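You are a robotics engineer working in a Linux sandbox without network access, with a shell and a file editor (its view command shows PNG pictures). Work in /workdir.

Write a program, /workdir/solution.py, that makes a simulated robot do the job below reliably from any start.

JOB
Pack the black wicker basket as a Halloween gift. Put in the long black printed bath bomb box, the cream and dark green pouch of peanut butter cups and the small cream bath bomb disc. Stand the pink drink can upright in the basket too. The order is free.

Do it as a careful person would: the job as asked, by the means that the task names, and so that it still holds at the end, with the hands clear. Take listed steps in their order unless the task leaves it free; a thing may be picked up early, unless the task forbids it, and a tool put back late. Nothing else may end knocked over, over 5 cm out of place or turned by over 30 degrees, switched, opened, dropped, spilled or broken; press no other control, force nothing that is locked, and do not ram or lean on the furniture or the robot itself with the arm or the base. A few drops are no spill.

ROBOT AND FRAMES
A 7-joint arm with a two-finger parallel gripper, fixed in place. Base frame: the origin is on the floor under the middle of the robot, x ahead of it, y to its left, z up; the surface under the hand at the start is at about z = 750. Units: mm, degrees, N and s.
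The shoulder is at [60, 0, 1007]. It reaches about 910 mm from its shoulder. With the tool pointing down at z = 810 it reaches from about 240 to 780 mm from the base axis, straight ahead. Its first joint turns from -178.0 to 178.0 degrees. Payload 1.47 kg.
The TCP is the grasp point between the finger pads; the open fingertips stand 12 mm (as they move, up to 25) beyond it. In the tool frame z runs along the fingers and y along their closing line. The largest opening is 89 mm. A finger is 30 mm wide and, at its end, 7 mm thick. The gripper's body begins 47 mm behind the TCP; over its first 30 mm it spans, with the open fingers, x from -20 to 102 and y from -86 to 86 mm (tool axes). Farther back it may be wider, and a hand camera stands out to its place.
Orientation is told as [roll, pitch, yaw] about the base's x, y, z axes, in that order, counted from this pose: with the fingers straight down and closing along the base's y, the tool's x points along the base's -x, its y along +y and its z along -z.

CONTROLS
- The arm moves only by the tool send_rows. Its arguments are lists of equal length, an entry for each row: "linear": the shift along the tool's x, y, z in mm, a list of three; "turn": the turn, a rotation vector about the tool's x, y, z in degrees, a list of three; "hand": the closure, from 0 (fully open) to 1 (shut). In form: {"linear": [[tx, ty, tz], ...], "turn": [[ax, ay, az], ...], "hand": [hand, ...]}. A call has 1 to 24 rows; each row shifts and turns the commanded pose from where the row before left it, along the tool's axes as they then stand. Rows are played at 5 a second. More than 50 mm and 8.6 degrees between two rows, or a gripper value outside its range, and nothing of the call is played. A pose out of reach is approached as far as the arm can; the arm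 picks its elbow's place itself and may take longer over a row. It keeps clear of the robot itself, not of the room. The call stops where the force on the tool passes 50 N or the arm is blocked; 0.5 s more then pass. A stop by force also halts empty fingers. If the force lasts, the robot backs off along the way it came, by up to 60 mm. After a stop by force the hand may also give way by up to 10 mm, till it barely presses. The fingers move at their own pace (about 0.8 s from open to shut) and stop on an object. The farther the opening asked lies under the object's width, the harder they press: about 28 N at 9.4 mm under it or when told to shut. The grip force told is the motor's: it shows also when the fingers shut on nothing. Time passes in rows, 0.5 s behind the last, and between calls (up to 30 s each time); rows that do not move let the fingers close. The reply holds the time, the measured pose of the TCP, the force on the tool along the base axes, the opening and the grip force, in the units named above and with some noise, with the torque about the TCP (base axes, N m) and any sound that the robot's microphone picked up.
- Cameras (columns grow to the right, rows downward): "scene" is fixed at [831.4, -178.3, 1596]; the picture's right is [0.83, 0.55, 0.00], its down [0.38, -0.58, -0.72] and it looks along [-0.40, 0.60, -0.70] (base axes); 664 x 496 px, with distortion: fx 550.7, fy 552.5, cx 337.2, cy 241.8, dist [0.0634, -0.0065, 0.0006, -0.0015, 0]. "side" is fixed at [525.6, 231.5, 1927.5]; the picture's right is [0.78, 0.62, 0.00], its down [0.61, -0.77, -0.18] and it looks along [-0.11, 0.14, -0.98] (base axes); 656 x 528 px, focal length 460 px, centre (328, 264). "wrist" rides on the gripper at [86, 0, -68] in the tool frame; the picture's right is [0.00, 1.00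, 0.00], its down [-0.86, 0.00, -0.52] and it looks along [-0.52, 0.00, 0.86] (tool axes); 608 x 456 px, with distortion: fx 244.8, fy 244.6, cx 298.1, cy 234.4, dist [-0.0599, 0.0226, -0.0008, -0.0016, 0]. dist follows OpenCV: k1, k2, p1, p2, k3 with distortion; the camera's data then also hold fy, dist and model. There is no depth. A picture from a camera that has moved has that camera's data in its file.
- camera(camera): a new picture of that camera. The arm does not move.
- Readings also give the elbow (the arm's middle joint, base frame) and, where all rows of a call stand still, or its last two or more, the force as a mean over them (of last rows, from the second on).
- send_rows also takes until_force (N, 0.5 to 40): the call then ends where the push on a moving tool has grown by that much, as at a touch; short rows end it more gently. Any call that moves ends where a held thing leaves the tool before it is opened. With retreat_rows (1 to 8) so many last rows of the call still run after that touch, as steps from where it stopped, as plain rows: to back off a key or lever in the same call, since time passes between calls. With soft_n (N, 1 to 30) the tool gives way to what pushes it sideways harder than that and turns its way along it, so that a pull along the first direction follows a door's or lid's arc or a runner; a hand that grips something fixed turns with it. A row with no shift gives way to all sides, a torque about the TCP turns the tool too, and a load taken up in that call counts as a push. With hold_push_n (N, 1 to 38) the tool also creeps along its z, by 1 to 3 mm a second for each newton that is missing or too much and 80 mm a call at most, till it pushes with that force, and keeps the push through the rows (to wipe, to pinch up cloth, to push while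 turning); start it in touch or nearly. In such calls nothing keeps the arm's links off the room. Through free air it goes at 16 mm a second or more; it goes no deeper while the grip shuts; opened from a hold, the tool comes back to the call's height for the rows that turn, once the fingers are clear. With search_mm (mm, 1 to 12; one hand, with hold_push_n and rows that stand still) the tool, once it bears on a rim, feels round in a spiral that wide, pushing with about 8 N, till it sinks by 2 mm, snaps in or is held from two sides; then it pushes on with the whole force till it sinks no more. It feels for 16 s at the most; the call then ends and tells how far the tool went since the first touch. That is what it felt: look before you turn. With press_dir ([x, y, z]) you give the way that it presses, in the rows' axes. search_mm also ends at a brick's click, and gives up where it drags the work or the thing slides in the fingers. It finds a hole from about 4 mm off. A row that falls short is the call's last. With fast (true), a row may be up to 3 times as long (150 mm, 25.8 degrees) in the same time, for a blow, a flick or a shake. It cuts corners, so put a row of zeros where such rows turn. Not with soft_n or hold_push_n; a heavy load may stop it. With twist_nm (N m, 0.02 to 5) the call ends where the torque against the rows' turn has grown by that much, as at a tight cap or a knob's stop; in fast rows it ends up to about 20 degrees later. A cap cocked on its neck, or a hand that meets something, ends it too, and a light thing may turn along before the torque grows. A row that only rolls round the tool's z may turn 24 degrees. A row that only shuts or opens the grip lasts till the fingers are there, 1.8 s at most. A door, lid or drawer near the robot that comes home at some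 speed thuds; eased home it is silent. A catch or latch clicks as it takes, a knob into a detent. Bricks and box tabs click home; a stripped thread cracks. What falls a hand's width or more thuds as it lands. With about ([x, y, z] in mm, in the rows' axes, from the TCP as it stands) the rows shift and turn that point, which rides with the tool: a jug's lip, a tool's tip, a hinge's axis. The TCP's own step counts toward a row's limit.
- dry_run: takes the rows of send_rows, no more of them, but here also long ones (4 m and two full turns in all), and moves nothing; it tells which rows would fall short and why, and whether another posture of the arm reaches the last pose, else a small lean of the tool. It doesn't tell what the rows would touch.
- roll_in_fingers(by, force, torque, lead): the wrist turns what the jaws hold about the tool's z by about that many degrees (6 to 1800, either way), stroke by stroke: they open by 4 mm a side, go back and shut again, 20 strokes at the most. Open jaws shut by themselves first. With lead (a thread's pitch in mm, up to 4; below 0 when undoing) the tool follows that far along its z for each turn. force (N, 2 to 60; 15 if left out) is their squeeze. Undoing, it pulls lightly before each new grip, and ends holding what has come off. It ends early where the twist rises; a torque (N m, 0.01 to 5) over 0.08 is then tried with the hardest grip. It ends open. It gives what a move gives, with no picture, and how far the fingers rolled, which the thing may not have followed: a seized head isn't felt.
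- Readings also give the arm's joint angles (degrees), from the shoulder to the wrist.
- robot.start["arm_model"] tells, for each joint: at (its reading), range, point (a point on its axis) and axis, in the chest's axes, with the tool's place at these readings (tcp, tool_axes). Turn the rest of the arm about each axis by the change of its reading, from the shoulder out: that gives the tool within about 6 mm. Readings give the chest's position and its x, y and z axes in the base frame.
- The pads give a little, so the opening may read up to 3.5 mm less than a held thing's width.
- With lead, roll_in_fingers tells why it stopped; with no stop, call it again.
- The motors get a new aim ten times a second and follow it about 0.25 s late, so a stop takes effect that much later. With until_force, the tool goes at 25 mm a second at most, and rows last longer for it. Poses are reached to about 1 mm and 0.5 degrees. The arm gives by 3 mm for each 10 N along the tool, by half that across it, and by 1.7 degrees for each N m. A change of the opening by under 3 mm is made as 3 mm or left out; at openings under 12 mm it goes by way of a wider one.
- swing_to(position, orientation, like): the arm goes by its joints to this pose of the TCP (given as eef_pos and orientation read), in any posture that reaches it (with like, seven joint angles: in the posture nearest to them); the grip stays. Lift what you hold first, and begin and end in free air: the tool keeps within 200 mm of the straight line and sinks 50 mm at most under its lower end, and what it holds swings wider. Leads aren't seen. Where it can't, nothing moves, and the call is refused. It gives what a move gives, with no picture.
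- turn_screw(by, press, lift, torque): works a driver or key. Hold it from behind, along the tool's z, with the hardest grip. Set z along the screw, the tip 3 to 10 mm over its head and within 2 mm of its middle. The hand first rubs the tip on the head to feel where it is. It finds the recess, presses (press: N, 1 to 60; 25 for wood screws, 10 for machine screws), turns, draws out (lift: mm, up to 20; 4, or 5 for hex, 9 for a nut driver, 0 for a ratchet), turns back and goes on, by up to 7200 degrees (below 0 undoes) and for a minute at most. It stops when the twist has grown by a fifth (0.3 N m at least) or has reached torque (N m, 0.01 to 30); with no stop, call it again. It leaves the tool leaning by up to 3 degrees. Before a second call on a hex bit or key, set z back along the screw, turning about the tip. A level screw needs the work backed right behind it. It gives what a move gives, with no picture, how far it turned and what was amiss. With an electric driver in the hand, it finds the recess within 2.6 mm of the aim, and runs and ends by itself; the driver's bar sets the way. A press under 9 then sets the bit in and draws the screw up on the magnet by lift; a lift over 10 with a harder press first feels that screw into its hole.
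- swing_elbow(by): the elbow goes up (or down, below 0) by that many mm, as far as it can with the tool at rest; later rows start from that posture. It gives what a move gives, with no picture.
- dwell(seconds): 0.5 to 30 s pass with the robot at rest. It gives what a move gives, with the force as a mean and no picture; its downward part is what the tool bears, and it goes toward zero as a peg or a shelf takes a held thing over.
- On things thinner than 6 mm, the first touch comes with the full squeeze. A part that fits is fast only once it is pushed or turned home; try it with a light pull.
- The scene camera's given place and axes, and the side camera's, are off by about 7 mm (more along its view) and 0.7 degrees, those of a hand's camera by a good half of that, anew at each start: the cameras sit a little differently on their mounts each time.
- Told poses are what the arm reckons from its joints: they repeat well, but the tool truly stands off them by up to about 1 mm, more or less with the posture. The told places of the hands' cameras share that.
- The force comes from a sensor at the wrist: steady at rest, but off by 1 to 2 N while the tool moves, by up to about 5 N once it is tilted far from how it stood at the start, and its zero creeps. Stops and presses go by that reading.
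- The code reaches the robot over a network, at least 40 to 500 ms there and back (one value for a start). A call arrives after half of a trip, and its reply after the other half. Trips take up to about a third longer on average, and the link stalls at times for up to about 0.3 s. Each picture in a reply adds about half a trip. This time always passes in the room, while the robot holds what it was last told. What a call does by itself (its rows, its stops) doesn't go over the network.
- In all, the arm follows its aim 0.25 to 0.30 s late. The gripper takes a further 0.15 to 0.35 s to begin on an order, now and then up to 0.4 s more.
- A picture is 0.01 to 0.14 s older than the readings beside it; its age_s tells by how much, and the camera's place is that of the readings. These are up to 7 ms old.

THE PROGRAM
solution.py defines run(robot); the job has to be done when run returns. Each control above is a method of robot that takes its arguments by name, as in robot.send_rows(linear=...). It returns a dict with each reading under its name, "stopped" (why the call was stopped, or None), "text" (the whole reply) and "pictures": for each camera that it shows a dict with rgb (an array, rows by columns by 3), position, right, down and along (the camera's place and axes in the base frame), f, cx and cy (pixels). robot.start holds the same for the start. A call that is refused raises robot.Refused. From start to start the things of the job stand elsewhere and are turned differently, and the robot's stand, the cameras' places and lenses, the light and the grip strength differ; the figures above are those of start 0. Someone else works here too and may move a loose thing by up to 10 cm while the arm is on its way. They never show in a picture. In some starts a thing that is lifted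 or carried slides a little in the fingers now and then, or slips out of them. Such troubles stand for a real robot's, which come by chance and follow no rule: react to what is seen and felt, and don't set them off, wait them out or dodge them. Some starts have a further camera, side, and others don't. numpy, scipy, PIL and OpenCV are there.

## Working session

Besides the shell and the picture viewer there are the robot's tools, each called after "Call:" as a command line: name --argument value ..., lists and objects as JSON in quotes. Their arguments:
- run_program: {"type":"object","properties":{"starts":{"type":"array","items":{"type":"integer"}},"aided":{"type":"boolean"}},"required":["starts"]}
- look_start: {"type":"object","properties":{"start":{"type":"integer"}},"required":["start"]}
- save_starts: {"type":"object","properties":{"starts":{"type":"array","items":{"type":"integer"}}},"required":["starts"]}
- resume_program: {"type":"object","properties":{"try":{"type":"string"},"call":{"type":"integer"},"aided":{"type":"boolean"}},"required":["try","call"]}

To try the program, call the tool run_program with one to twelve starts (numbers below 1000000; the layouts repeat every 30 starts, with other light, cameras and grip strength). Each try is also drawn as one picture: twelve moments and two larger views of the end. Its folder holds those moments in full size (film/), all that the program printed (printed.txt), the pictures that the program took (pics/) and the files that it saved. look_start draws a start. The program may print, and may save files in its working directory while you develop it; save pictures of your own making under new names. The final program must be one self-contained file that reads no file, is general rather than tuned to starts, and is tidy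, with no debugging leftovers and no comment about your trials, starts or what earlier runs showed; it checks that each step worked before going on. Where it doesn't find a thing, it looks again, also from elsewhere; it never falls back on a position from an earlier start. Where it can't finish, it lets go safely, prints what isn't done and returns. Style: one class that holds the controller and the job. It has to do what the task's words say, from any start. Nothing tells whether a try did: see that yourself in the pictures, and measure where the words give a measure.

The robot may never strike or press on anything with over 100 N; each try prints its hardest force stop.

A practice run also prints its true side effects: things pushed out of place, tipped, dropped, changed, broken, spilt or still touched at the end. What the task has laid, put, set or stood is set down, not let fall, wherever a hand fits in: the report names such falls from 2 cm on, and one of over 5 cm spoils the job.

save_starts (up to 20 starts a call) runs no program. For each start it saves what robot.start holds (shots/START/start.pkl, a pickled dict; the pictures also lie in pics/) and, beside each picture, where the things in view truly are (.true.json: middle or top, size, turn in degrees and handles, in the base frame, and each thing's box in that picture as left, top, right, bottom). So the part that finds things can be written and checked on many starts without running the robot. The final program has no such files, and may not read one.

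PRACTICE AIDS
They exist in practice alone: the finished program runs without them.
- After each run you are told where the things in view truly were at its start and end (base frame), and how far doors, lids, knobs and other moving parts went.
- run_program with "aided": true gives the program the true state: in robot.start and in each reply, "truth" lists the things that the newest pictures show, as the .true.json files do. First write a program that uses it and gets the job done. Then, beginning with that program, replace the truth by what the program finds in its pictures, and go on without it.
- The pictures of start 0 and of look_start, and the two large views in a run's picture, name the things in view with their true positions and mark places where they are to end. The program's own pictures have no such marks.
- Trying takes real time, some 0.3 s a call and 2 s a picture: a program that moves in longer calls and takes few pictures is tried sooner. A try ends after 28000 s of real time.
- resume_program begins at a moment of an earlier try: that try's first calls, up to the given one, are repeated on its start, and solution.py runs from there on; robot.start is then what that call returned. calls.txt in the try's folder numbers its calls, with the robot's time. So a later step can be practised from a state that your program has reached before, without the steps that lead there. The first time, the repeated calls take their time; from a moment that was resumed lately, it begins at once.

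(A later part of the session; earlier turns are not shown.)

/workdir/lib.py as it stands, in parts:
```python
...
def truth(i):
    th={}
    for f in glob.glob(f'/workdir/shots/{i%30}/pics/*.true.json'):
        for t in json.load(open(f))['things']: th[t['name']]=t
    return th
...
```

View /workdir/v/a.png

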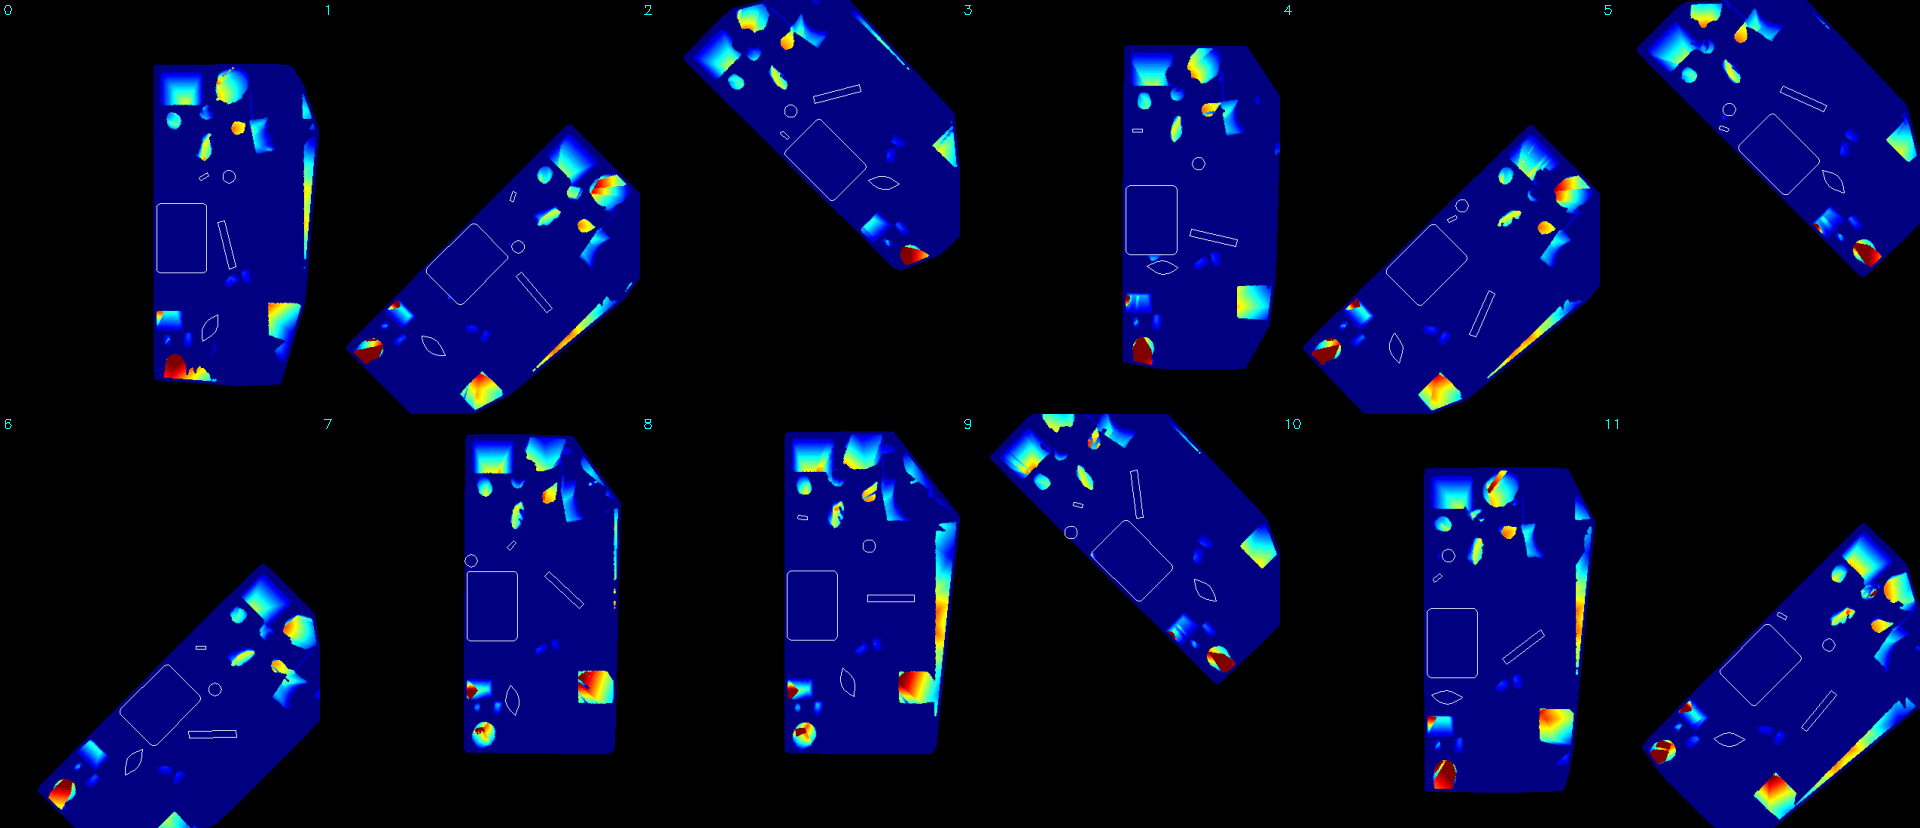

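```bash
cd /workdir && ls && cat core.py
```

```text
calib.pkl
calib.py
colstat.py
core.py
exp_base.py
fitshape.py
geo.py
hullshape.py
lib.py
mont.py
pics
runs
shots
solution.py
start0
summ.py
t_perc.py
v
"""Pack the Halloween basket: bath bomb disc, bath bomb box, drink can (upright) and pouch.

The hand's camera surveys the table. Shape models are fitted to the outlines in its pictures,
and everything else on the table becomes a height map. Each thing is then gripped, carried and
set down along a path that is checked for reach and room, and the basket is looked at again.
Lengths are in mm, angles in degrees, forces in N.
"""
import itertools
from types import SimpleNamespace as Record

import cv2
import numpy as np
from scipy.optimize import least_squares
from scipy.spatial import ConvexHull
from scipy.spatial.transform import Rotation


# ---------------------------------------------------------------- geometry helpers

def unit(v):
    return v / np.maximum(np.linalg.norm(v, axis=-1, keepdims=True), 1e-9)


def dot(a, b):
    return np.sum(a * b, axis=-1)


def turn(axes, degrees):
    return Rotation.from_euler(axes, degrees, degrees=True).as_matrix()


def wrap(degrees, period=360):
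    return (degrees + period / 2) % period - period / 2


def ramp(x, zero, one):
    return np.clip((x - zero) / (one - zero), 0, 1)


def round_kernel(radius):
    return cv2.getStructuringElement(cv2.MORPH_ELLIPSE, (2 * radius + 1, 2 * radius + 1))


def corners(xs, ys, zs):
    return np.array(list(itertools.product(xs, ys, zs)), float)


def circle(radius, z):
    a = np.radians(np.arange(0, 360, 18))
    return np.c_[radius * np.cos(a), radius * np.sin(a), np.full(len(a), z)]


def rounded_rectangle(half_x, half_y, radius, z):
    a = np.radians([0, 30, 60, 90])
    quarter = np.c_[half_x - radius + radius * np.cos(a), half_y - radius + radius * np.sin(a)]
    return np.array([[sx * x, sy * y, z] for sx in (-1, 1) for sy in (-1, 1) for x, y in quarter])


def lens(half_x, back, front, seam, z):
    """Cross-section of the pouch: two arcs that meet in its side seams."""
    t = np.array([-1, -0.75, -0.4, 0, 0.4, 0.75, 1])
    return np.array([[half_x * s, seam + (y - seam) * (1 - s * s), z] for s in t for y in (back, front)])


def skin(parts, spacing):
    """Points spread over the surfaces of convex parts."""
    points = []
    for part in parts:
        for a, b, c in part[ConvexHull(part).simplices]:
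            n = int(max(np.linalg.norm([b - a, c - a, c - b], axis=1)) / spacing * 2) + 1
            i, j = np.triu_indices(n + 1)
            points.append(a + np.outer(i, b - a) / n + np.outer(n - j, c - a) / n)
    points = np.concatenate(list(parts) + points)
    keep = np.unique(np.round(points / spacing), axis=0, return_index=True)[1]
    return np.concatenate(list(parts) + [points[keep]])


# ---------------------------------------------------------------- the robot

SHOULDER = np.array([60.0, 0.0, 1007.0])
UPPER_ARM, FOREARM = 297.7, 351.2
WRIST_BACK, WRIST_SIDE = 247.0, 76.0   # from the TCP to the middle of the wrist
MAX_SPAN, MIN_SPAN = 641.0, 215.0      # usable distances from shoulder to wrist
HAND_DOWN = np.diag([-1.0, 1.0, -1.0])
FULL_OPENING = 89.0
UP = np.array([0.0, 0.0, 1.0])
HAND_BODY = [
    np.r_[corners((-20, 20), (-52, 52), (-47,)), corners((-36, 36), (-52, 52), (-100, -150))],
    np.r_[circle(50, -150), circle(55, -290)],                    # wrist
    corners((-58, -30), (-20, 20), (-85, -165)),                  # box on the hand's back
    corners((66, 108), (-20, 20), (-100, -48)),                   # camera
    np.r_[corners((75, 105), (-10, 10), (-100,)), corners((30, 55), (-10, 10), (-160,))],
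]


def finger_parts(opening):
    """Convex parts of both fingers and their links, in the tool frame."""
    pad = opening / 2
    joint = -91 + np.sqrt(55**2 - (pad - 9) ** 2)
    parts = []
    for s in (-1, 1):
        tip = corners((-15, 15), (s * pad, s * (pad + 7)), (joint + 61,))
        root = corners((-15, 15), (s * pad, s * (pad + 13)), (joint + 24,))
        knob = corners((-16, 16), (s * (pad + 33),), (joint + 13,))
        knuckle = corners((-16, 16), (s * (pad + 12), s * (pad + 41)), (joint,))
        pivot = corners((-17, 17), (s * 20, s * 52), (-97,))
        parts += [np.r_[tip, root], np.r_[root, knob, knuckle], np.r_[knuckle, pivot]]
    return parts


def posture(pos, rot):
    """Elbow-up joint angles for tool poses, and the wrist's place as seen from the shoulder."""
    x, z = rot[..., 0], rot[..., 2]
    back = pos - WRIST_BACK * z - SHOULDER
    fore = unit(back)
    for _ in range(10):
        out = unit(fore - dot(fore, z)[..., None] * z)
        wrist = back - WRIST_SIDE * out
        span = np.clip(np.linalg.norm(wrist, axis=-1), 60, UPPER_ARM + FOREARM - 0.01)
        swing = np.arctan2(wrist[..., 1], wrist[..., 0])
        rise = np.arctan2(wrist[..., 2], np.hypot(wrist[..., 0], wrist[..., 1]))
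        upper = rise + np.arccos((UPPER_ARM**2 + span**2 - FOREARM**2) / (2 * UPPER_ARM * span))
        lower = rise - np.arccos((FOREARM**2 + span**2 - UPPER_ARM**2) / (2 * FOREARM * span))
        lower = lower - np.radians(12.75)
        fore = np.stack([np.cos(lower) * np.cos(swing), np.cos(lower) * np.sin(swing), np.sin(lower)], -1)
    side = np.stack([-np.sin(swing), np.cos(swing), 0 * swing], -1)
    hinge = np.cross(out, z)
    shoulder = np.radians(79.84) - upper
    joints = [swing, shoulder, 0 * swing, np.pi / 2 - shoulder - lower,
              np.arctan2(dot(np.cross(side, hinge), fore), dot(side, hinge)),
              np.arccos(np.clip(dot(fore, z), -1, 1)),
              np.arctan2(dot(np.cross(out, x), z), dot(out, x))]
    return np.degrees(np.stack(joints, -1)), wrist


def reachable(pos, rot):
    joints, wrist = posture(pos, rot)
    span = np.linalg.norm(wrist, axis=-1)
    return ((span < MAX_SPAN) & (span > MIN_SPAN) & (np.hypot(wrist[..., 0], wrist[..., 1]) > 170)
            & (wrist[..., 2] > -90) & (abs(joints[..., 0]) < 125) & (abs(joints[..., 4]) < 100)
            & (joints[..., 5] > 18) & (joints[..., 5] < 135) & (abs(joints[..., 6]) < 160))


def drawn_in(pos, rot):
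    """The tool positions, moved towards the robot as far as the arm's length needs."""
    pos = np.array(pos, float)
    inward = -unit((pos - SHOULDER) * [1, 1, 0])
    for _ in range(12):
        excess = np.linalg.norm(posture(pos, rot)[1], axis=-1) - (MAX_SPAN - 1)
        if np.all(excess < 0.3):
            break
        pos += inward * np.maximum(excess, 0)[..., None]
    return pos


# ---------------------------------------------------------------- the things

TABLE_Z = 750.0
BASKET_FLOOR_Z = 756.0
RIM_HEIGHT, HANDLE_HEIGHT = 144.0, 193.0
_POUCH_TOP = np.r_[lens(78, -14, 28, -1, 28), lens(82, 14, 19, -3, 97.5)]

# Convex parts of each thing as it stands, about its middle, with x along its length.
SHAPES = {
    "basket": [np.r_[rounded_rectangle(163, 113, 22, -72), rounded_rectangle(184, 134, 22, 64),
                     rounded_rectangle(180, 130, 22, 72)]],
    "disc": [(np.r_[circle(25, -8), circle(25, 8)][:, [0, 2, 1]] - [0, 0, 1.5]).clip([-25, -8, -23.5])],
    "box": [corners((-126, 126), (-18, 18), (-54, 54))],
    "can": [np.r_[circle(27, -57.5), circle(33, -50), circle(33, 44), circle(27, 57.5)]],
    "pouch": [np.r_[lens(70, -26, 30, 0, -97.5), lens(75, -35, 37, 0, -40), lens(78, -14, 28, -1, 28)],
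              _POUCH_TOP[_POUCH_TOP[:, 0] <= 0], _POUCH_TOP[_POUCH_TOP[:, 0] >= 0]],
}
TITLES = {"disc": "bath bomb disc", "box": "bath bomb box", "can": "drink can",
          "pouch": "pouch of peanut butter cups"}

# The ways a thing can rest: its turn from standing, its middle's height, the period of its yaw.
RESTS = {
    "basket": {"standing": (np.eye(3), 72, 180)},
    "disc": {"standing": (np.eye(3), 23.5, 180), "lying": (turn("x", 90), 8, 15)},
    "box": {"standing": (np.eye(3), 54, 180), "lying": (turn("x", 90), 18, 180)},
    "can": {"standing": (np.eye(3), 57.5, 15), "lying": (turn("y", 90), 33, 180)},
    "pouch": {"standing": (np.eye(3), 97.5, 360), "lying": (turn("x", 94), 30, 360)},
}

# Grips on a resting thing: directions of the fingers' flat sides in its frame, width, opening
# to come with, height of the TCP over its foot, and the TCP's offsets along and across it.
GRIPS = {
    ("disc", "standing"): [Record(yaws=(0, 180), width=16, opening=48, height=33, along=(0,), across=0),
                           Record(yaws=(90, 270), width=50, opening=76, height=31, along=(0,), across=0)],
    ("disc", "lying"): [Record(yaws=range(0, 360, 15), width=50, opening=76, height=26, along=(0,), across=0)],
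    ("box", "standing"): [Record(yaws=(0, 180), width=36, opening=76, height=80, along=(0, -25, 25), across=0)],
    ("can", "standing"): [Record(yaws=range(0, 360, 15), width=66, opening=89, height=85, along=(0,), across=0)],
    ("can", "lying"): [Record(yaws=(0, 180), width=66, opening=89, height=38, along=(0,), across=0)],
    ("pouch", "standing"): [Record(yaws=(0, 180), width=2, opening=76, height=178, along=(0,), across=14)],
}

# Where each thing is meant to stand, along and across the basket, in the order of packing.
SLOTS = {"disc": (108, 68), "box": (0, -47), "can": (62, 20), "pouch": (-66, 50)}

# The map of the table: square cells, rows along y and columns along x.
CELL = 4.0
MAP_ORIGIN = np.array([-500.0, -1100.0])
MAP_SIZE = (425, 550)
MAP_X, MAP_Y = np.meshgrid(MAP_ORIGIN[0] + CELL * np.arange(MAP_SIZE[0]),
                           MAP_ORIGIN[1] + CELL * np.arange(MAP_SIZE[1]))
MAP_RADIUS = np.hypot(MAP_X - SHOULDER[0], MAP_Y - SHOULDER[1])
MARGINS = (0, 4, 8, 12, 16, 24)


def placed(name, rest, xy, yaw, inside=False):
    """A thing resting on the table or on the basket's floor."""
    tipped, height, _ = RESTS[name][rest]
    c, s = np.cos(np.radians(yaw)), np.sin(np.radians(yaw))
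    frame = np.array([[c, -s, 0], [s, c, 0], [0, 0, 1]])
    ground = BASKET_FLOOR_Z if inside else TABLE_Z
    return Record(name=name, rest=rest, yaw=yaw, inside=inside, ground=ground, frame=frame,
                  rot=frame @ tipped, pos=np.array([xy[0], xy[1], ground + height]))


def parts_of(thing):
    return [part @ thing.rot.T + thing.pos for part in SHAPES[thing.name]]


def to_cells(points):
    return np.round((points[..., :2] - MAP_ORIGIN) / CELL).astype(np.int32)


class Setback(Exception):
    """A step did not go as planned; the scene has to be looked at afresh."""


class BasketPacker:
    def __init__(self, robot):
        self.robot = robot
        self.note(robot.start)
        self.closure = 0.0
        self.mount = None                     # correction of the hand camera's told pose
        self.cloth_colour = np.array([190.0, 155.0, 15.0])
        self.things = {}
        self.basket = None
        self.held = None
        self.table = None
        self.clutter = None
        self.skins = {name: skin(parts, 9) for name, parts in SHAPES.items() if name != "basket"}
        self.body_skin = skin(HAND_BODY, 14)

    # ------------------------------------------------------------ pictures

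    def look(self):
        picture = self.robot.camera(camera="wrist")["pictures"]["wrist"]
        hidden = finger_parts(self.opening) + HAND_BODY[:1]
        if self.held:
            hidden += [1.15 * part @ self.held.rot.T + self.held.pos for part in SHAPES[self.held.name]]
        return self.make_view(picture, [part @ self.rot.T + self.pos for part in hidden])

    def make_view(self, picture, hidden=()):
        """An undistorted picture with its colour classes; hidden are parts that block the view."""
        lens_matrix = np.array([[picture["f"], 0, picture["cx"]],
                                [0, picture.get("fy", picture["f"]), picture["cy"]], [0, 0, 1]])
        rgb = np.ascontiguousarray(picture["rgb"], np.uint8)
        rgb = cv2.undistort(rgb, lens_matrix, np.array(picture.get("dist", [0] * 5), float))
        view = Record(rgb=rgb, lens=lens_matrix, hidden=hidden, told_eye=np.array(picture["position"], float),
                      told_axes=np.c_[picture["right"], picture["down"], picture["along"]])
        self.classify(view)
        self.aim(view)
        return view

    def aim(self, view):
        """Set the view's projection from the mount correction, and mask what the hand hides."""
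        mount = np.zeros(6) if self.mount is None else self.mount
        view.eye = view.told_eye + view.told_axes @ mount[:3]
        view.project = view.lens @ (view.told_axes @ Rotation.from_rotvec(mount[3:], degrees=True).as_matrix()).T
        view.free = (view.rgb.max(axis=2) > 0) & ~self.mask(view, view.hidden, 22 if self.mount is None else 9)

    def classify(self, view):
        """Soft colour classes of the pixels, with the yellow cloth as the reference for the light."""
        rgb = view.rgb.astype(np.float32) + 1
        red, green, blue = rgb.transpose(2, 0, 1)
        yellow = (blue < 0.33 * green) & (green > 0.68 * red) & (green < 1.05 * red) & (red > 70)
        if yellow.sum() > 8000:
            self.cloth_colour = np.median(rgb[yellow], axis=0)
        cast = float(self.cloth_colour[1] / self.cloth_colour[0] / 0.84)
        g, b = green / red / cast, blue / green / cast
        light = np.maximum(red, green) / float(self.cloth_colour[0])
        view.cloth = ramp(b, 0.55, 0.25) * ramp(g, 0.66, 0.74) * ramp(g, 1.02, 0.95) * ramp(light, 0.3, 0.5)
        view.dark = ramp(light, 0.55, 0.3) * (1 - view.cloth)
        pale = ramp(b, 0.25, 0.55) * ramp(light, 0.3, 0.45)
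        view.green = pale * ramp(g - 0.3 * b, 0.74, 0.8)
        view.cream = pale * ramp(g - 0.17 * b, 0.7, 0.745) * (1 - view.green)
        view.teal = ramp(g, 1.1, 1.3) * ramp(b, 0.5, 0.7)
        view.pink = ramp(g - 0.2 * b, 0.65, 0.6) * ramp(b, 0.45, 0.65) * ramp(light, 0.3, 0.45)
        view.orange = ramp(g, 0.72, 0.62) * ramp(b, 0.65, 0.45) * ramp(light, 0.3, 0.45)

    @staticmethod
    def outlines(view, parts):
        """The parts' convex outlines in the picture, in sixteenths of a pixel."""
        outlines = []
        for part in parts:
            q = (part - view.eye) @ view.project.T
            if q[:, 2].max() > 10:
                pixels = q[:, :2] / np.maximum(q[:, 2:], 10)
                outlines.append(cv2.convexHull(np.round(pixels * 16).astype(np.int32)))
        return outlines

    def mask(self, view, parts, grow=0):
        mask = np.zeros(view.rgb.shape[:2], np.uint8)
        for outline in self.outlines(view, parts):
            cv2.fillConvexPoly(mask, outline, 1, cv2.LINE_8, 4)
        return (cv2.dilate(mask, round_kernel(grow)) if grow else mask) > 0

    @staticmethod
    def on_map(view, image, z, interpolation=cv2.INTER_LINEAR):
        """The image laid onto the map, as if all that it shows were at height z."""
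        cell_to_ray = np.c_[[CELL, 0, 0], [0, CELL, 0], np.r_[MAP_ORIGIN, z] - view.eye]
        ahead = view.project[2] @ cell_to_ray
        laid = cv2.warpPerspective(image, view.project @ cell_to_ray, MAP_SIZE,
                                   flags=interpolation | cv2.WARP_INVERSE_MAP)
        return laid * (np.add.outer(ahead[1] * np.arange(MAP_SIZE[1]), ahead[0] * np.arange(MAP_SIZE[0]))
                       + ahead[2] > 10)

    def calibrate(self, views):
        """Correct the camera's mount so that features seen in two views have rays that meet."""
        sift, features = cv2.SIFT_create(1500, contrastThreshold=0.02), []
        for view in views:
            points, descriptors = sift.detectAndCompute(cv2.cvtColor(view.rgb, cv2.COLOR_RGB2GRAY),
                                                        view.free.astype(np.uint8))
            rays = np.array([[*p.pt, 1] for p in points]).reshape(-1, 3) @ np.linalg.inv(view.lens).T
            features.append((rays, descriptors))
        pairs = []
        for (i, (rays_i, of_i)), (j, (rays_j, of_j)) in itertools.combinations(enumerate(features), 2):
            if min(len(rays_i), len(rays_j)) > 2:
                pairs += [(i, j, *rays_i[a.queryIdx], *rays_j[a.trainIdx])
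                          for a, b in cv2.BFMatcher().knnMatch(of_i, of_j, k=2) if a.distance < 0.7 * b.distance]
        if len(pairs) < 60:
            return
        pairs = np.array(pairs)
        first, second = pairs[:, 0].astype(int), pairs[:, 1].astype(int)
        told_axes, told_eyes = np.array([v.told_axes for v in views]), np.array([v.told_eye for v in views])

        def misses(mount):
            axes = told_axes @ Rotation.from_rotvec(mount[3:], degrees=True).as_matrix()
            eyes = told_eyes + told_axes @ mount[:3]
            ray_a = np.einsum("nij,nj->ni", axes[first], pairs[:, 2:5])
            ray_b = np.einsum("nij,nj->ni", axes[second], pairs[:, 5:8])
            normal_a, normal_b = (np.cross(eyes[second] - eyes[first], ray) for ray in (ray_a, ray_b))
            spread = np.sqrt(dot(normal_a, normal_a) + dot(normal_b, normal_b))
            return views[0].lens[0, 0] * dot(normal_a, ray_b) / spread

        sound = abs(misses(np.zeros(6))) < 4
        likely_size = np.array([4, 4, 4, 0.4, 0.4, 0.4])
        self.mount = least_squares(lambda mount: np.r_[misses(mount)[sound], 0.3 * mount / likely_size],
                                   np.zeros(6), loss="cauchy", f_scale=0.4).x
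        for view in views:
            self.aim(view)

    # ------------------------------------------------------------ finding things

    def evidence(self, view, name, inside):
        """Per pixel, how much it speaks for (up to 1) or against (down to -1) showing the thing."""
        if name == "basket":
            own = np.maximum(view.dark, view.orange * cv2.dilate(view.dark, round_kernel(3)))
        elif name == "box":
            own = np.maximum(view.cream, view.orange) if inside else view.dark
        elif name == "can":
            own = np.minimum(view.pink + view.cream + 0.6 * view.orange * (not inside), 1)
        elif name == "pouch":
            own = np.minimum(view.cream + view.teal, 1)
        else:
            own = view.cream
        gaps = {"basket": 5, "box": 14 if inside else 4, "can": 3, "pouch": 4, "disc": 0}[name]
        radius = int(round(gaps * view.lens[0, 0] / max(view.eye[2] - TABLE_Z - 100, 120)))
        seen = view.free
        if inside:
            opening = rounded_rectangle(171, 121, 15, RIM_HEIGHT - 72) @ self.basket.rot.T + self.basket.pos
            seen = seen & self.mask(view, [opening])
            if name == "box":
                seen = seen & self.mask(view, [corners((-155, 155), (-105, 105), (-66,)) @ self.basket.rot.T
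                                               + self.basket.pos])
                others = [t for t in self.things.values() if t.inside and t.name != name]
                seen = seen & ~self.mask(view, [part for t in others for part in parts_of(t)], 5)
        own = cv2.morphologyEx(own * seen, cv2.MORPH_CLOSE, round_kernel(radius))
        ground = np.maximum(view.cloth, view.dark) if inside else view.cloth
        if name == "basket":
            ground = np.maximum(ground, 0.5)
        elif not inside:
            hull = self.mask(view, parts_of(self.basket), 2)
            seen = seen & ~(hull if name == "box" else hull & (own < 0.5))
        value = own - (1 - own) * (0.3 + 0.7 * ground)
        return Record(view=view, value=(value * seen).astype(np.float32), own=own, seen=seen)

    def support(self, clues, thing):
        """The evidence summed over the thing's outlines in all views."""
        total, parts = 0.0, parts_of(thing)
        for clue in clues:
            outlines = self.outlines(clue.view, parts)
            if not outlines:
                continue
            points = np.concatenate(outlines)[:, 0] // 16
            left, top = np.maximum(points.min(axis=0) - 1, 0)
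            right, bottom = np.maximum(points.max(axis=0) + 3, 0)
            window = clue.value[top:bottom, left:right]
            if window.size:
                cover = np.zeros(window.shape, np.uint8)
                for outline in outlines:
                    cv2.fillConvexPoly(cover, outline, 1, cv2.LINE_8, 4, ) if False else \
                        cv2.fillConvexPoly(cover, (outline - 16 * np.array([left, top])).astype(np.int32), 255, cv2.LINE_AA, 4)
                total += float(np.vdot(window, cover)) / 255
        return total

    def refine(self, clues, thing, steps=(8, 4, 2, 1)):
        """Shift and turn the thing till its outlines have the best support, and rate the fit."""
        turn_per_mm = 57.3 / np.abs(np.concatenate(SHAPES[thing.name]) @ RESTS[thing.name][thing.rest][0].T)[:, :2].max()
        moves = [(1, 0, 0), (-1, 0, 0), (0, 1, 0), (0, -1, 0)]
        if RESTS[thing.name][thing.rest][2] >= 180:
            moves += [(0, 0, turn_per_mm), (0, 0, -turn_per_mm)]
        best = self.support(clues, thing)
        for step in steps:
            for _ in range(12):
                before = best
                for along, across, yaw in moves:
                    tried = placed(thing.name, thing.rest, thing.pos + thing.frame @ [step * along, step * across, 0],
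                                   thing.yaw + step * yaw, thing.inside)
                    score = self.support(clues, tried)
                    if score > best + 1e-3 * abs(best):
                        thing, best = tried, score
                if best == before:
                    break
        return self.rate(clues, thing)

    def rate(self, clues, thing):
        """Give the thing a quality: its colour within its outlines, and not just outside them."""
        filled = area = spill = ring_area = pink = green = 0.0
        for clue in clues:
            view = clue.view
            width = max(2, int(8 * view.lens[0, 0] / np.linalg.norm(thing.pos - view.eye)))
            cover = self.mask(view, parts_of(thing))
            ring = (cv2.dilate(cover.astype(np.uint8), round_kernel(width)) > 0) & ~cover & clue.seen
            cover &= clue.seen
            filled, area = filled + clue.value[cover].sum(), area + cover.sum()
            spill, ring_area = spill + clue.own[ring].sum(), ring_area + ring.sum()
            pink, green = pink + view.pink[cover].sum(), green + view.green[cover].sum()
        thing.fill, thing.spill = filled / (area + 30), spill / (ring_area + 1)
        thing.pink, thing.green = pink / (area + 1), green / (area + 1)
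        thing.quality = thing.fill - thing.spill
        return thing

    def search(self, views, name, inside):
        """Fits of the thing at its most likely places, on the table or in the basket, best first."""
        clues = [self.evidence(view, name, inside) for view in views]
        region = self.table & (MAP_RADIUS < 1000)
        if name != "basket":
            u, v = self.basket_coordinates(self.basket)
            within = (abs(u) < 160) & (abs(v) < 110)
            region = within if inside else region & ~within
        fits = []
        for rest, (_, height, period) in RESTS[name].items():
            z = (BASKET_FLOOR_Z if inside else TABLE_Z) + height
            votes = sum(self.on_map(clue.view, clue.value, z) for clue in clues)
            voters = sum(self.on_map(clue.view, clue.seen.astype(np.float32), z) for clue in clues)
            votes = (votes / (voters + 0.5)).astype(np.float32)
            yaws = np.arange(0, min(period, 180), 15)
            matches = np.array([cv2.filter2D(votes, -1, self.footprint_kernel(name, rest, yaw)) for yaw in yaws])
            match = np.where(region, matches.max(axis=0), -9)
            for _ in range(4):
                row, column = np.unravel_index(match.argmax(), match.shape)
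                xy, yaw = (MAP_X[row, column], MAP_Y[row, column]), yaws[matches[:, row, column].argmax()]
                fits += [self.refine(clues, placed(name, rest, xy, yaw + flip, inside))
                         for flip in range(0, max(period, 180), 180)]
                match[np.hypot(MAP_X - xy[0], MAP_Y - xy[1]) < 70] = -9
        return sorted(fits, key=lambda fit: -fit.quality)

    @staticmethod
    def footprint_kernel(name, rest, yaw):
        """A filter that answers to the thing's footprint standing out from its surroundings."""
        points = np.concatenate(parts_of(placed(name, rest, (0, 0), yaw)))[:, :2] / CELL
        half = int(np.abs(points).max()) + 6
        inner = np.zeros((2 * half + 1, 2 * half + 1), np.uint8)
        cv2.fillConvexPoly(inner, cv2.convexHull(np.round(points + half).astype(np.int32)), 1)
        ring = cv2.dilate(inner, round_kernel(5)) - cv2.dilate(inner, round_kernel(1))
        return (inner / inner.sum() - 0.6 * ring / ring.sum()).astype(np.float32)

    @staticmethod
    def basket_coordinates(basket):
        x, y = MAP_X - basket.pos[0], MAP_Y - basket.pos[1]
        return x * basket.frame[0, 0] + y * basket.frame[1, 0], x * basket.frame[0, 1] + y * basket.frame[1, 1]

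    def cloth_cells(self, views):
        cells = sum(self.on_map(view, (view.cloth > 0.5) * view.free * np.float32(1), TABLE_Z) for view in views)
        return cv2.morphologyEx((cells > 0.5).astype(np.uint8), cv2.MORPH_OPEN, round_kernel(4)) > 0

    def map_table(self, views):
        table = np.zeros(MAP_X.shape, np.uint8)
        cloth = cv2.findNonZero(self.cloth_cells(views).astype(np.uint8))
        if cloth is not None:
            cv2.fillConvexPoly(table, cv2.convexHull(cloth), 1)
        self.table = table > 0

    def map_clutter(self, views):
        """Heights of whatever else is on the table: columns that no view sees the cloth through."""
        known = [part for thing in (self.basket, *self.things.values()) for part in parts_of(thing)]
        known += [corners((u - 8, u + 8), (-62, 62), (60, HANDLE_HEIGHT - 70)) @ self.basket.rot.T + self.basket.pos
                  for u in (-180, 180)]
        verdicts = []
        for view in views:
            cloth = cv2.morphologyEx((view.cloth > 0.6).astype(np.uint8), cv2.MORPH_OPEN, round_kernel(2))
            verdicts.append((1 + cloth) * (view.free & ~self.mask(view, known, 4)).astype(np.uint8))
        standing = cv2.erode(self.table.astype(np.uint8), round_kernel(4)) > 0
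        self.clutter = np.zeros(MAP_X.shape, np.float32)
        for z in np.arange(TABLE_Z + 10, TABLE_Z + 380, 10):
            standing &= np.max([self.on_map(view, verdict, z, cv2.INTER_NEAREST)
                                for view, verdict in zip(views, verdicts)], axis=0) == 1
            standing = cv2.morphologyEx(standing.astype(np.uint8), cv2.MORPH_OPEN, round_kernel(1)) > 0
            self.clutter[standing] = z + 10

    def note(self, reply):
        self.reply = reply
        self.pos = np.array(reply["eef_pos"], float)
        self.rot = turn("xyz", reply["orientation"]) @ HAND_DOWN
        self.opening = float(np.clip(reply["opening"], 0, FULL_OPENING))
        return reply
```

```bash
cd /workdir && cat exp_base.py && cat t_perc.py && cat lib.py && cat mont.py && ls runs runs/004_start1 runs/004_start1/pics
```

```text
class Exp:
    def __init__(s,robot):
        s.r=robot; s.th={}; s.hand=0.; s.note(robot.start); s.f=open('log.txt','w')
    def log(s,*a): print(*a,file=s.f,flush=True)
    def note(s,r):
        for t in r.get('truth',[]): s.th[t['name']]=t
        if 'eef_pos' in r:
            s.p=np.array(r['eef_pos']); s.R=turn('xyz',r['orientation'])@HAND_DOWN; s.last=r
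        return r
    def go(s,p,R,hand=None,step=45,**kw):
        if hand is not None: s.hand=hand
        rv=Rotation.from_matrix(s.R.T@R).as_rotvec(degrees=True)
        n=int(max(1,np.ceil(np.linalg.norm(p-s.p)/step),np.ceil(np.linalg.norm(rv)/8)))
        lin=[(Rotation.from_rotvec(rv*k/n,degrees=True).as_matrix().T@s.R.T@(p-s.p)/n).tolist() for k in range(n)]
        for k in range(0,n,24):
            L=lin[k:k+24]; r=s.note(s.r.send_rows(linear=L,turn=[(rv/n).tolist()]*len(L),hand=[s.hand]*len(L),**kw))
            if r['stopped']: s.log('STOP',r['text']); break
        return r
    def grip(s,h):
        s.hand=h; return s.note(s.r.send_rows(linear=[[0,0,0]],turn=[[0,0,0]],hand=[h]))
    def swing(s,p,R):
        return s.note(s.r.swing_to(position=list(p),orientation=Rotation.from_matrix(R@HAND_DOWN).as_euler('xyz',degrees=True).tolist(),like=posture(p,R)[0].tolist()))
    def show(s,tag,name,pic=False):
        if pic: s.note(s.r.camera(camera='scene')); s.note(s.r.camera(camera='wrist'))
        t=s.th[name]; l=s.last
        s.log(tag,'t',l['t'],'tcp',s.p,'open',l['opening'],'gf',l['grasp_force'],'F',l['force'],'j',np.round(l['joint angles']),'|',t['centre'],'yaw',t.get('yaw'),'tilt',t.get('tilt'),t.get('foot_top_z'),{k:v for k,v in t.items() if k not in('name','centre','yaw','tilt','foot_top_z','size','box')},'inhand',np.round(s.R.T@(np.array(t['centre'])-s.p)))
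import sys,time
from lib import *
import core
from core import *
from mont import mont
class Fake:
    start=None
ims=[]
for d in sorted(glob.glob('runs/004_start*')):
    i=startno(d); log=pickle.load(open(d+'/log.pkl','rb'))[0]; P=[loadpic(f) for f in sorted(glob.glob(d+'/pics/*wrist.png'))][1:]
    r=Fake(); r.start=log[0][1]; b=BasketPacker(r); V=[]; t0=time.time()
    for (tag,a,_),p in list(zip(log,P))[:8]:
        b.note(a); r.camera=lambda camera:{'pictures':{'wrist':p}}; V.append(b.look())
    b.calibrate(V); b.map_table(V); out=f'{i} '
    for n in ['basket','box','pouch','can','disc']:
        F=b.search(V,n,False); c,R=tpose(i,n); ty=truth(i)[NAMES[n]]['yaw']
        good=[f for f in F if np.linalg.norm(f.pos[:2]-c[:2])<20 and f.rest=='standing']; far=[f for f in F if np.linalg.norm(f.pos[:2]-c[:2])>100]; alt=[f for f in F if f.rest!='standing' and np.linalg.norm(f.pos[:2]-c[:2])<=100]
        f=good[0] if good else F[0]
        s=lambda f:'%.2f-%.2f'%(f.fill,f.spill)+(' p%.2f'%f.pink if n=='can' else ' g%.2f'%f.green if n=='pouch' else '')
        out+='|%s%s e%.0f %s %s x %s%s '%(n,'' if F[0] is f and good else ' WRONG',np.linalg.norm(f.pos[:2]-c[:2]),'' if n=='can' else 'y%.0f'%wrap(f.yaw-ty,RESTS[n]['standing'][2]),s(f),s(far[0])+far[0].rest[0] if far else '',' a%.2f'%alt[0].quality if alt else '')
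        if n=='basket': b.basket=f
        else: b.things[n]=f
    b.map_clutter(V); print(out,'%.0fs'%(time.time()-t0))
    im=cv2.applyColorMap(np.clip((b.clutter-750)*.8,0,255).astype(np.uint8),cv2.COLORMAP_JET); im[~b.table]=0
    for t in [b.basket,*b.things.values()]: cv2.polylines(im,[cv2.convexHull(to_cells(np.concatenate(parts_of(t))))],True,(255,255,255))
    ims.append(im[::-1])
mont(ims,'v/a.png',6,320,414)
import json, glob, pickle, numpy as np, cv2
from scipy.spatial.transform import Rotation as Ro
np.set_printoptions(precision=2,suppress=True,linewidth=200)
def loadpic(png):
    d=json.load(open(png[:-4]+'.json'))
    d={k:(np.array(v) if isinstance(v,list) else v) for k,v in d.items()}
    d['rgb']=cv2.imread(png)[:,:,::-1].copy()
    return d
def proj(p,X):
    X=np.asarray(X,float).reshape(-1,3)-p['position']
    z=X@p['along']; x=X@p['right']/z; y=X@p['down']/z
    k1,k2,p1,p2,k3=p.get('dist',np.zeros(5))
    r2=x*x+y*y; g=1+k1*r2+k2*r2*r2
    return np.c_[p['f']*(x*g+2*p1*x*y+p2*(r2+2*x*x))+p['cx'],p.get('fy',p['f'])*(y*g+p1*(r2+2*y*y)+2*p2*x*y)+p['cy']]
def ray(p,u,v):
    K=np.array([[p['f'],0,p['cx']],[0,p.get('fy',p['f']),p['cy']],[0,0,1]])
    x,y=cv2.undistortPoints(np.array([[[u,v]]],float),K,np.array(p.get('dist',np.zeros(5)),float))[0,0]
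    d=p['right']*x+p['down']*y+p['along']; return d/np.linalg.norm(d)
def truth(i):
    th={}
    for f in glob.glob(f'/workdir/shots/{i%30}/pics/*.true.json'):
        for t in json.load(open(f))['things']: th[t['name']]=t
    return th
def views(d,cal=True):
    x=pickle.load(open('/workdir/calib.pkl','rb')).get(d,np.zeros(6)) if cal else np.zeros(6)
    out=[]
    for f in sorted(glob.glob(d+'/pics/*wrist.png')):
        p=loadpic(f); A=np.c_[p['right'],p['down'],p['along']]
        p['position']=p['position']+A@x[:3]; A=A@Ro.from_rotvec(x[3:],degrees=True).as_matrix()
        p['right'],p['down'],p['along']=A.T; p['file']=f; out.append(p)
    return out
def Rz(a): return Ro.from_euler('z',a,degrees=True).as_matrix()
NAMES=dict(disc='bath bomb disc',can='drink can',box='black bath bomb box',pouch='pouch of peanut butter cups',basket='boo basket')
def tpose(i,n):
    t=truth(i)[NAMES[n]]; return np.array([*t['centre'][:2],750.]),Rz(t['yaw'])
def startno(d): return int(d.split('start')[1].split('/')[0].split('_')[0])
import sys, cv2, numpy as np
def mont(files, out, cols, w=664, h=500, labels=None):
    ims=[]
    for k,f in enumerate(files):
        im=cv2.imread(f) if isinstance(f,str) else f
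        s=min(w/im.shape[1],h/im.shape[0])
        im=cv2.resize(im,None,fx=s,fy=s,interpolation=cv2.INTER_AREA if s<1 else cv2.INTER_CUBIC)
        c=np.zeros((h,w,3),np.uint8); c[:im.shape[0],:im.shape[1]]=im[:h,:w]
        cv2.putText(c,labels[k] if labels else (f[-28:] if isinstance(f,str) else str(k)),(3,14),0,0.45,(255,255,0),1)
        ims.append(c)
    while len(ims)%cols: ims.append(np.zeros((h,w,3),np.uint8))
    cv2.imwrite(out,np.vstack([np.hstack(ims[i:i+cols]) for i in range(0,len(ims),cols)]))
if __name__=='__main__':
    mont(sys.argv[5:],sys.argv[1],int(sys.argv[2]),int(sys.argv[3]),int(sys.argv[4]))
runs:
003_start0
004_start1
004_start11
004_start12
004_start13
004_start15
004_start2
004_start21
004_start29
004_start3
004_start5
004_start8
004_start9
005_start1
005_start14
005_start20
006_start1
006_start20

runs/004_start1:
calls.txt
film
film.png
log.pkl
pics
printed.txt
solution.py

runs/004_start1/pics:
000_scene.json
000_scene.png
000_side.json
000_side.png
000_wrist.json
000_wrist.png
002_wrist.json
002_wrist.png
005_wrist.json
005_wrist.png
007_wrist.json
007_wrist.png
010_wrist.json
010_wrist.png
012_wrist.json
012_wrist.png
014_wrist.json
014_wrist.png
017_wrist.json
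017_wrist.png
020_wrist.json
020_wrist.png
022_wrist.json
022_wrist.png
025_wrist.json
025_wrist.png
027_wrist.json
027_wrist.png
030_wrist.json
030_wrist.png
032_wrist.json
032_wrist.png
```

View /workdir/start0/pics/000_scene.png

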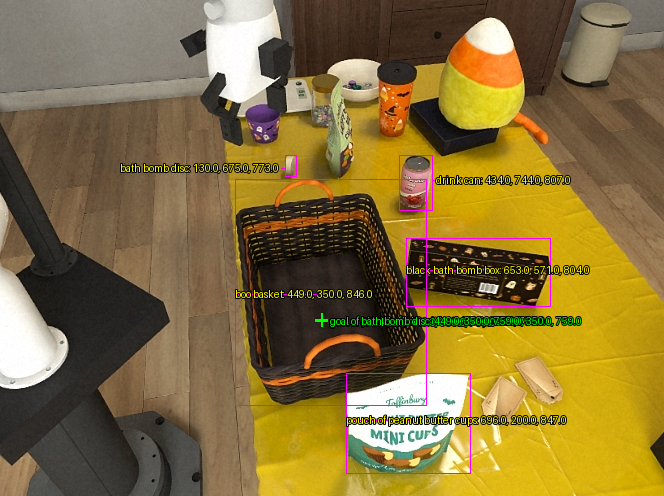

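```bash
cd /workdir && cat solution.py | tail -60; python3 mont.py v/a.png 4 456 342 $(ls runs/004_start1/pics/*wrist.png | sed -n 2,13p); python3 - <<'E'
from lib import *
for n,t in truth(1).items(): print(n,{k:v for k,v in t.items() if k!='name'})
E
```

```text
        fingers += [np.r_[block((-15, 15), (s * pad, s * (pad + 7)), (joint + 61,)), root],
                    np.r_[root, block((-16, 16), (s * (pad + 34),), (joint+12,)), wide],
                    np.r_[wide, block((-17, 17), (s * 20, s * 52), (-97,))]]
    body = [np.r_[block((-20, 20), (-36, 36), (-47,)), block((-36, 36), (-52, 52), (-100, -150))],
            block((-48, 48), (-48, 48), (-150, -290)),
            block((66, 112), (-22, 22), (-105, -50)),
            np.r_[block((75, 105), (-12, 12), (-100,)), block((30, 55), (-12, 12), (-160,))]]
    return fingers, body
class Exp:
    def __init__(s,robot):
        s.r=robot; s.th={}; s.hand=0.; s.note(robot.start); s.f=open('log.txt','w')
    def log(s,*a): print(*a,file=s.f,flush=True)
    def note(s,r):
        for t in r.get('truth',[]): s.th[t['name']]=t
        if 'eef_pos' in r:
            s.p=np.array(r['eef_pos']); s.R=turn('xyz',r['orientation'])@HAND_DOWN; s.last=r
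        return r
    def go(s,p,R,hand=None,step=45,**kw):
        if hand is not None: s.hand=hand
        rv=Rotation.from_matrix(s.R.T@R).as_rotvec(degrees=True)
        n=int(max(1,np.ceil(np.linalg.norm(p-s.p)/step),np.ceil(np.linalg.norm(rv)/8)))
        lin=[(Rotation.from_rotvec(rv*k/n,degrees=True).as_matrix().T@s.R.T@(p-s.p)/n).tolist() for k in range(n)]
        for k in range(0,n,24):
            L=lin[k:k+24]; r=s.note(s.r.send_rows(linear=L,turn=[(rv/n).tolist()]*len(L),hand=[s.hand]*len(L),**kw))
            if r['stopped']: s.log('STOP',r['text']); break
        return r
    def grip(s,h):
        s.hand=h; return s.note(s.r.send_rows(linear=[[0,0,0]],turn=[[0,0,0]],hand=[h]))
    def swing(s,p,R):
        return s.note(s.r.swing_to(position=list(p),orientation=Rotation.from_matrix(R@HAND_DOWN).as_euler('xyz',degrees=True).tolist(),like=posture(p,R)[0].tolist()))
    def show(s,tag,name,pic=False):
        if pic: s.note(s.r.camera(camera='scene')); s.note(s.r.camera(camera='wrist'))
        t=s.th[name]; l=s.last
        s.log(tag,'t',l['t'],'tcp',s.p,'open',l['opening'],'gf',l['grasp_force'],'F',l['force'],'j',np.round(l['joint angles']),'|',t['centre'],'yaw',t.get('yaw'),'tilt',t.get('tilt'),t.get('foot_top_z'),{k:v for k,v in t.items() if k not in('name','centre','yaw','tilt','foot_top_z','size','box')},'inhand',np.round(s.R.T@(np.array(t['centre'])-s.p)))
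def run(robot):
    e=Exp(robot)
    for name,h,dy in [('pouch of peanut butter cups',162,10),('black bath bomb box',80,0)]:
        t=e.th[name]; c=np.array([*t['centre'][:2],750.]); T=turn('z',t['yaw'])
        best=None
        for lean in range(-45,46,3):
            for tilt in (-30,-15,0,15,30):
                for flip in (0,180):
                    R0=T@turn('y',tilt)@turn('z',flip)@HAND_DOWN; R=T@turn('x',lean)@T.T@R0
                    p=c+T@[0,dy,h]; j,w=posture(p,R)
                    if np.linalg.norm(w)<638 and abs(j[6])<150:
                        cost=abs(lean)+abs(tilt)*.5+abs(j[6])*.02
                        if best is None or cost<best[0]: best=(cost,lean,tilt,p,R,R0)
        _,lean,tilt,p,R,R0=best; e.log(name,lean,tilt)
        pre=p-R[:,2]*110
        e.go(e.p*[1,1,0]+[0,0,1180],e.R)
        hi=pre-(pre-SHOULDER)*[.12,.12,0]; hi[2]=1120
        e.swing(hi,R); e.go(pre,R,hand=0); e.show('pre',name,True)
        e.go(p,R,until_force=8); e.show('at',name,True)
        e.grip(1); e.show('shut',name); e.show('shut',name,True)
        inw=-unit((p-SHOULDER)*[1,1,0])
        e.go(p+[0,0,30]+inw*10,R,step=15); e.show('lift',name,True)
        q=p+[0,0,50]+inw*min(140,abs(lean)*4); e.go(q,R0,step=20); e.show('straight',name,True)
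        e.go(q-[0,0,70],R0,until_force=3); e.show('down',name); e.log(e.last['text'])
        e.grip(.3); e.show('open',name,True)
        e.go(e.p-R0[:,2]*100,R0); e.show('away',name,True)
black bath bomb box {'centre': [706.0, -207.0, 804.0], 'size': [252.0, 36.0, 108.0], 'yaw': 104.0, 'tilt': 0, 'foot_top_z': [750.0, 857.0], 'box': [261, 116, 332, 245]}
boo basket {'centre': [465.0, -170.0, 846.0], 'size': [374.0, 270.0, 193.0], 'yaw': 90.0, 'tilt': 0, 'foot_top_z': [750.0, 943.0], 'box': [271, 133, 507, 362]}
pouch of peanut butter cups {'centre': [616.0, -646.0, 847.0], 'size': [165.0, 73.0, 195.0], 'yaw': 56.0, 'tilt': 0, 'foot_top_z': [750.0, 945.0], 'box': [423, 10, 495, 101]}
drink can {'centre': [716.0, 159.0, 807.0], 'size': [66.0, 66.0, 115.0], 'yaw': -104.0, 'tilt': 0, 'foot_top_z': [750.0, 865.0], 'box': [140, 282, 190, 339]}
basket {'top': [465.0, -170.0, 756.0], 'size': [316.0, 216.0], 'yaw': 90.0}
bath bomb disc {'centre': [582.0, 158.0, 773.0], 'size': [50.0, 16.0, 47.0], 'yaw': -148.0, 'tilt': 0, 'foot_top_z': [750.0, 797.0], 'box': [212, 352, 242, 370]}
```

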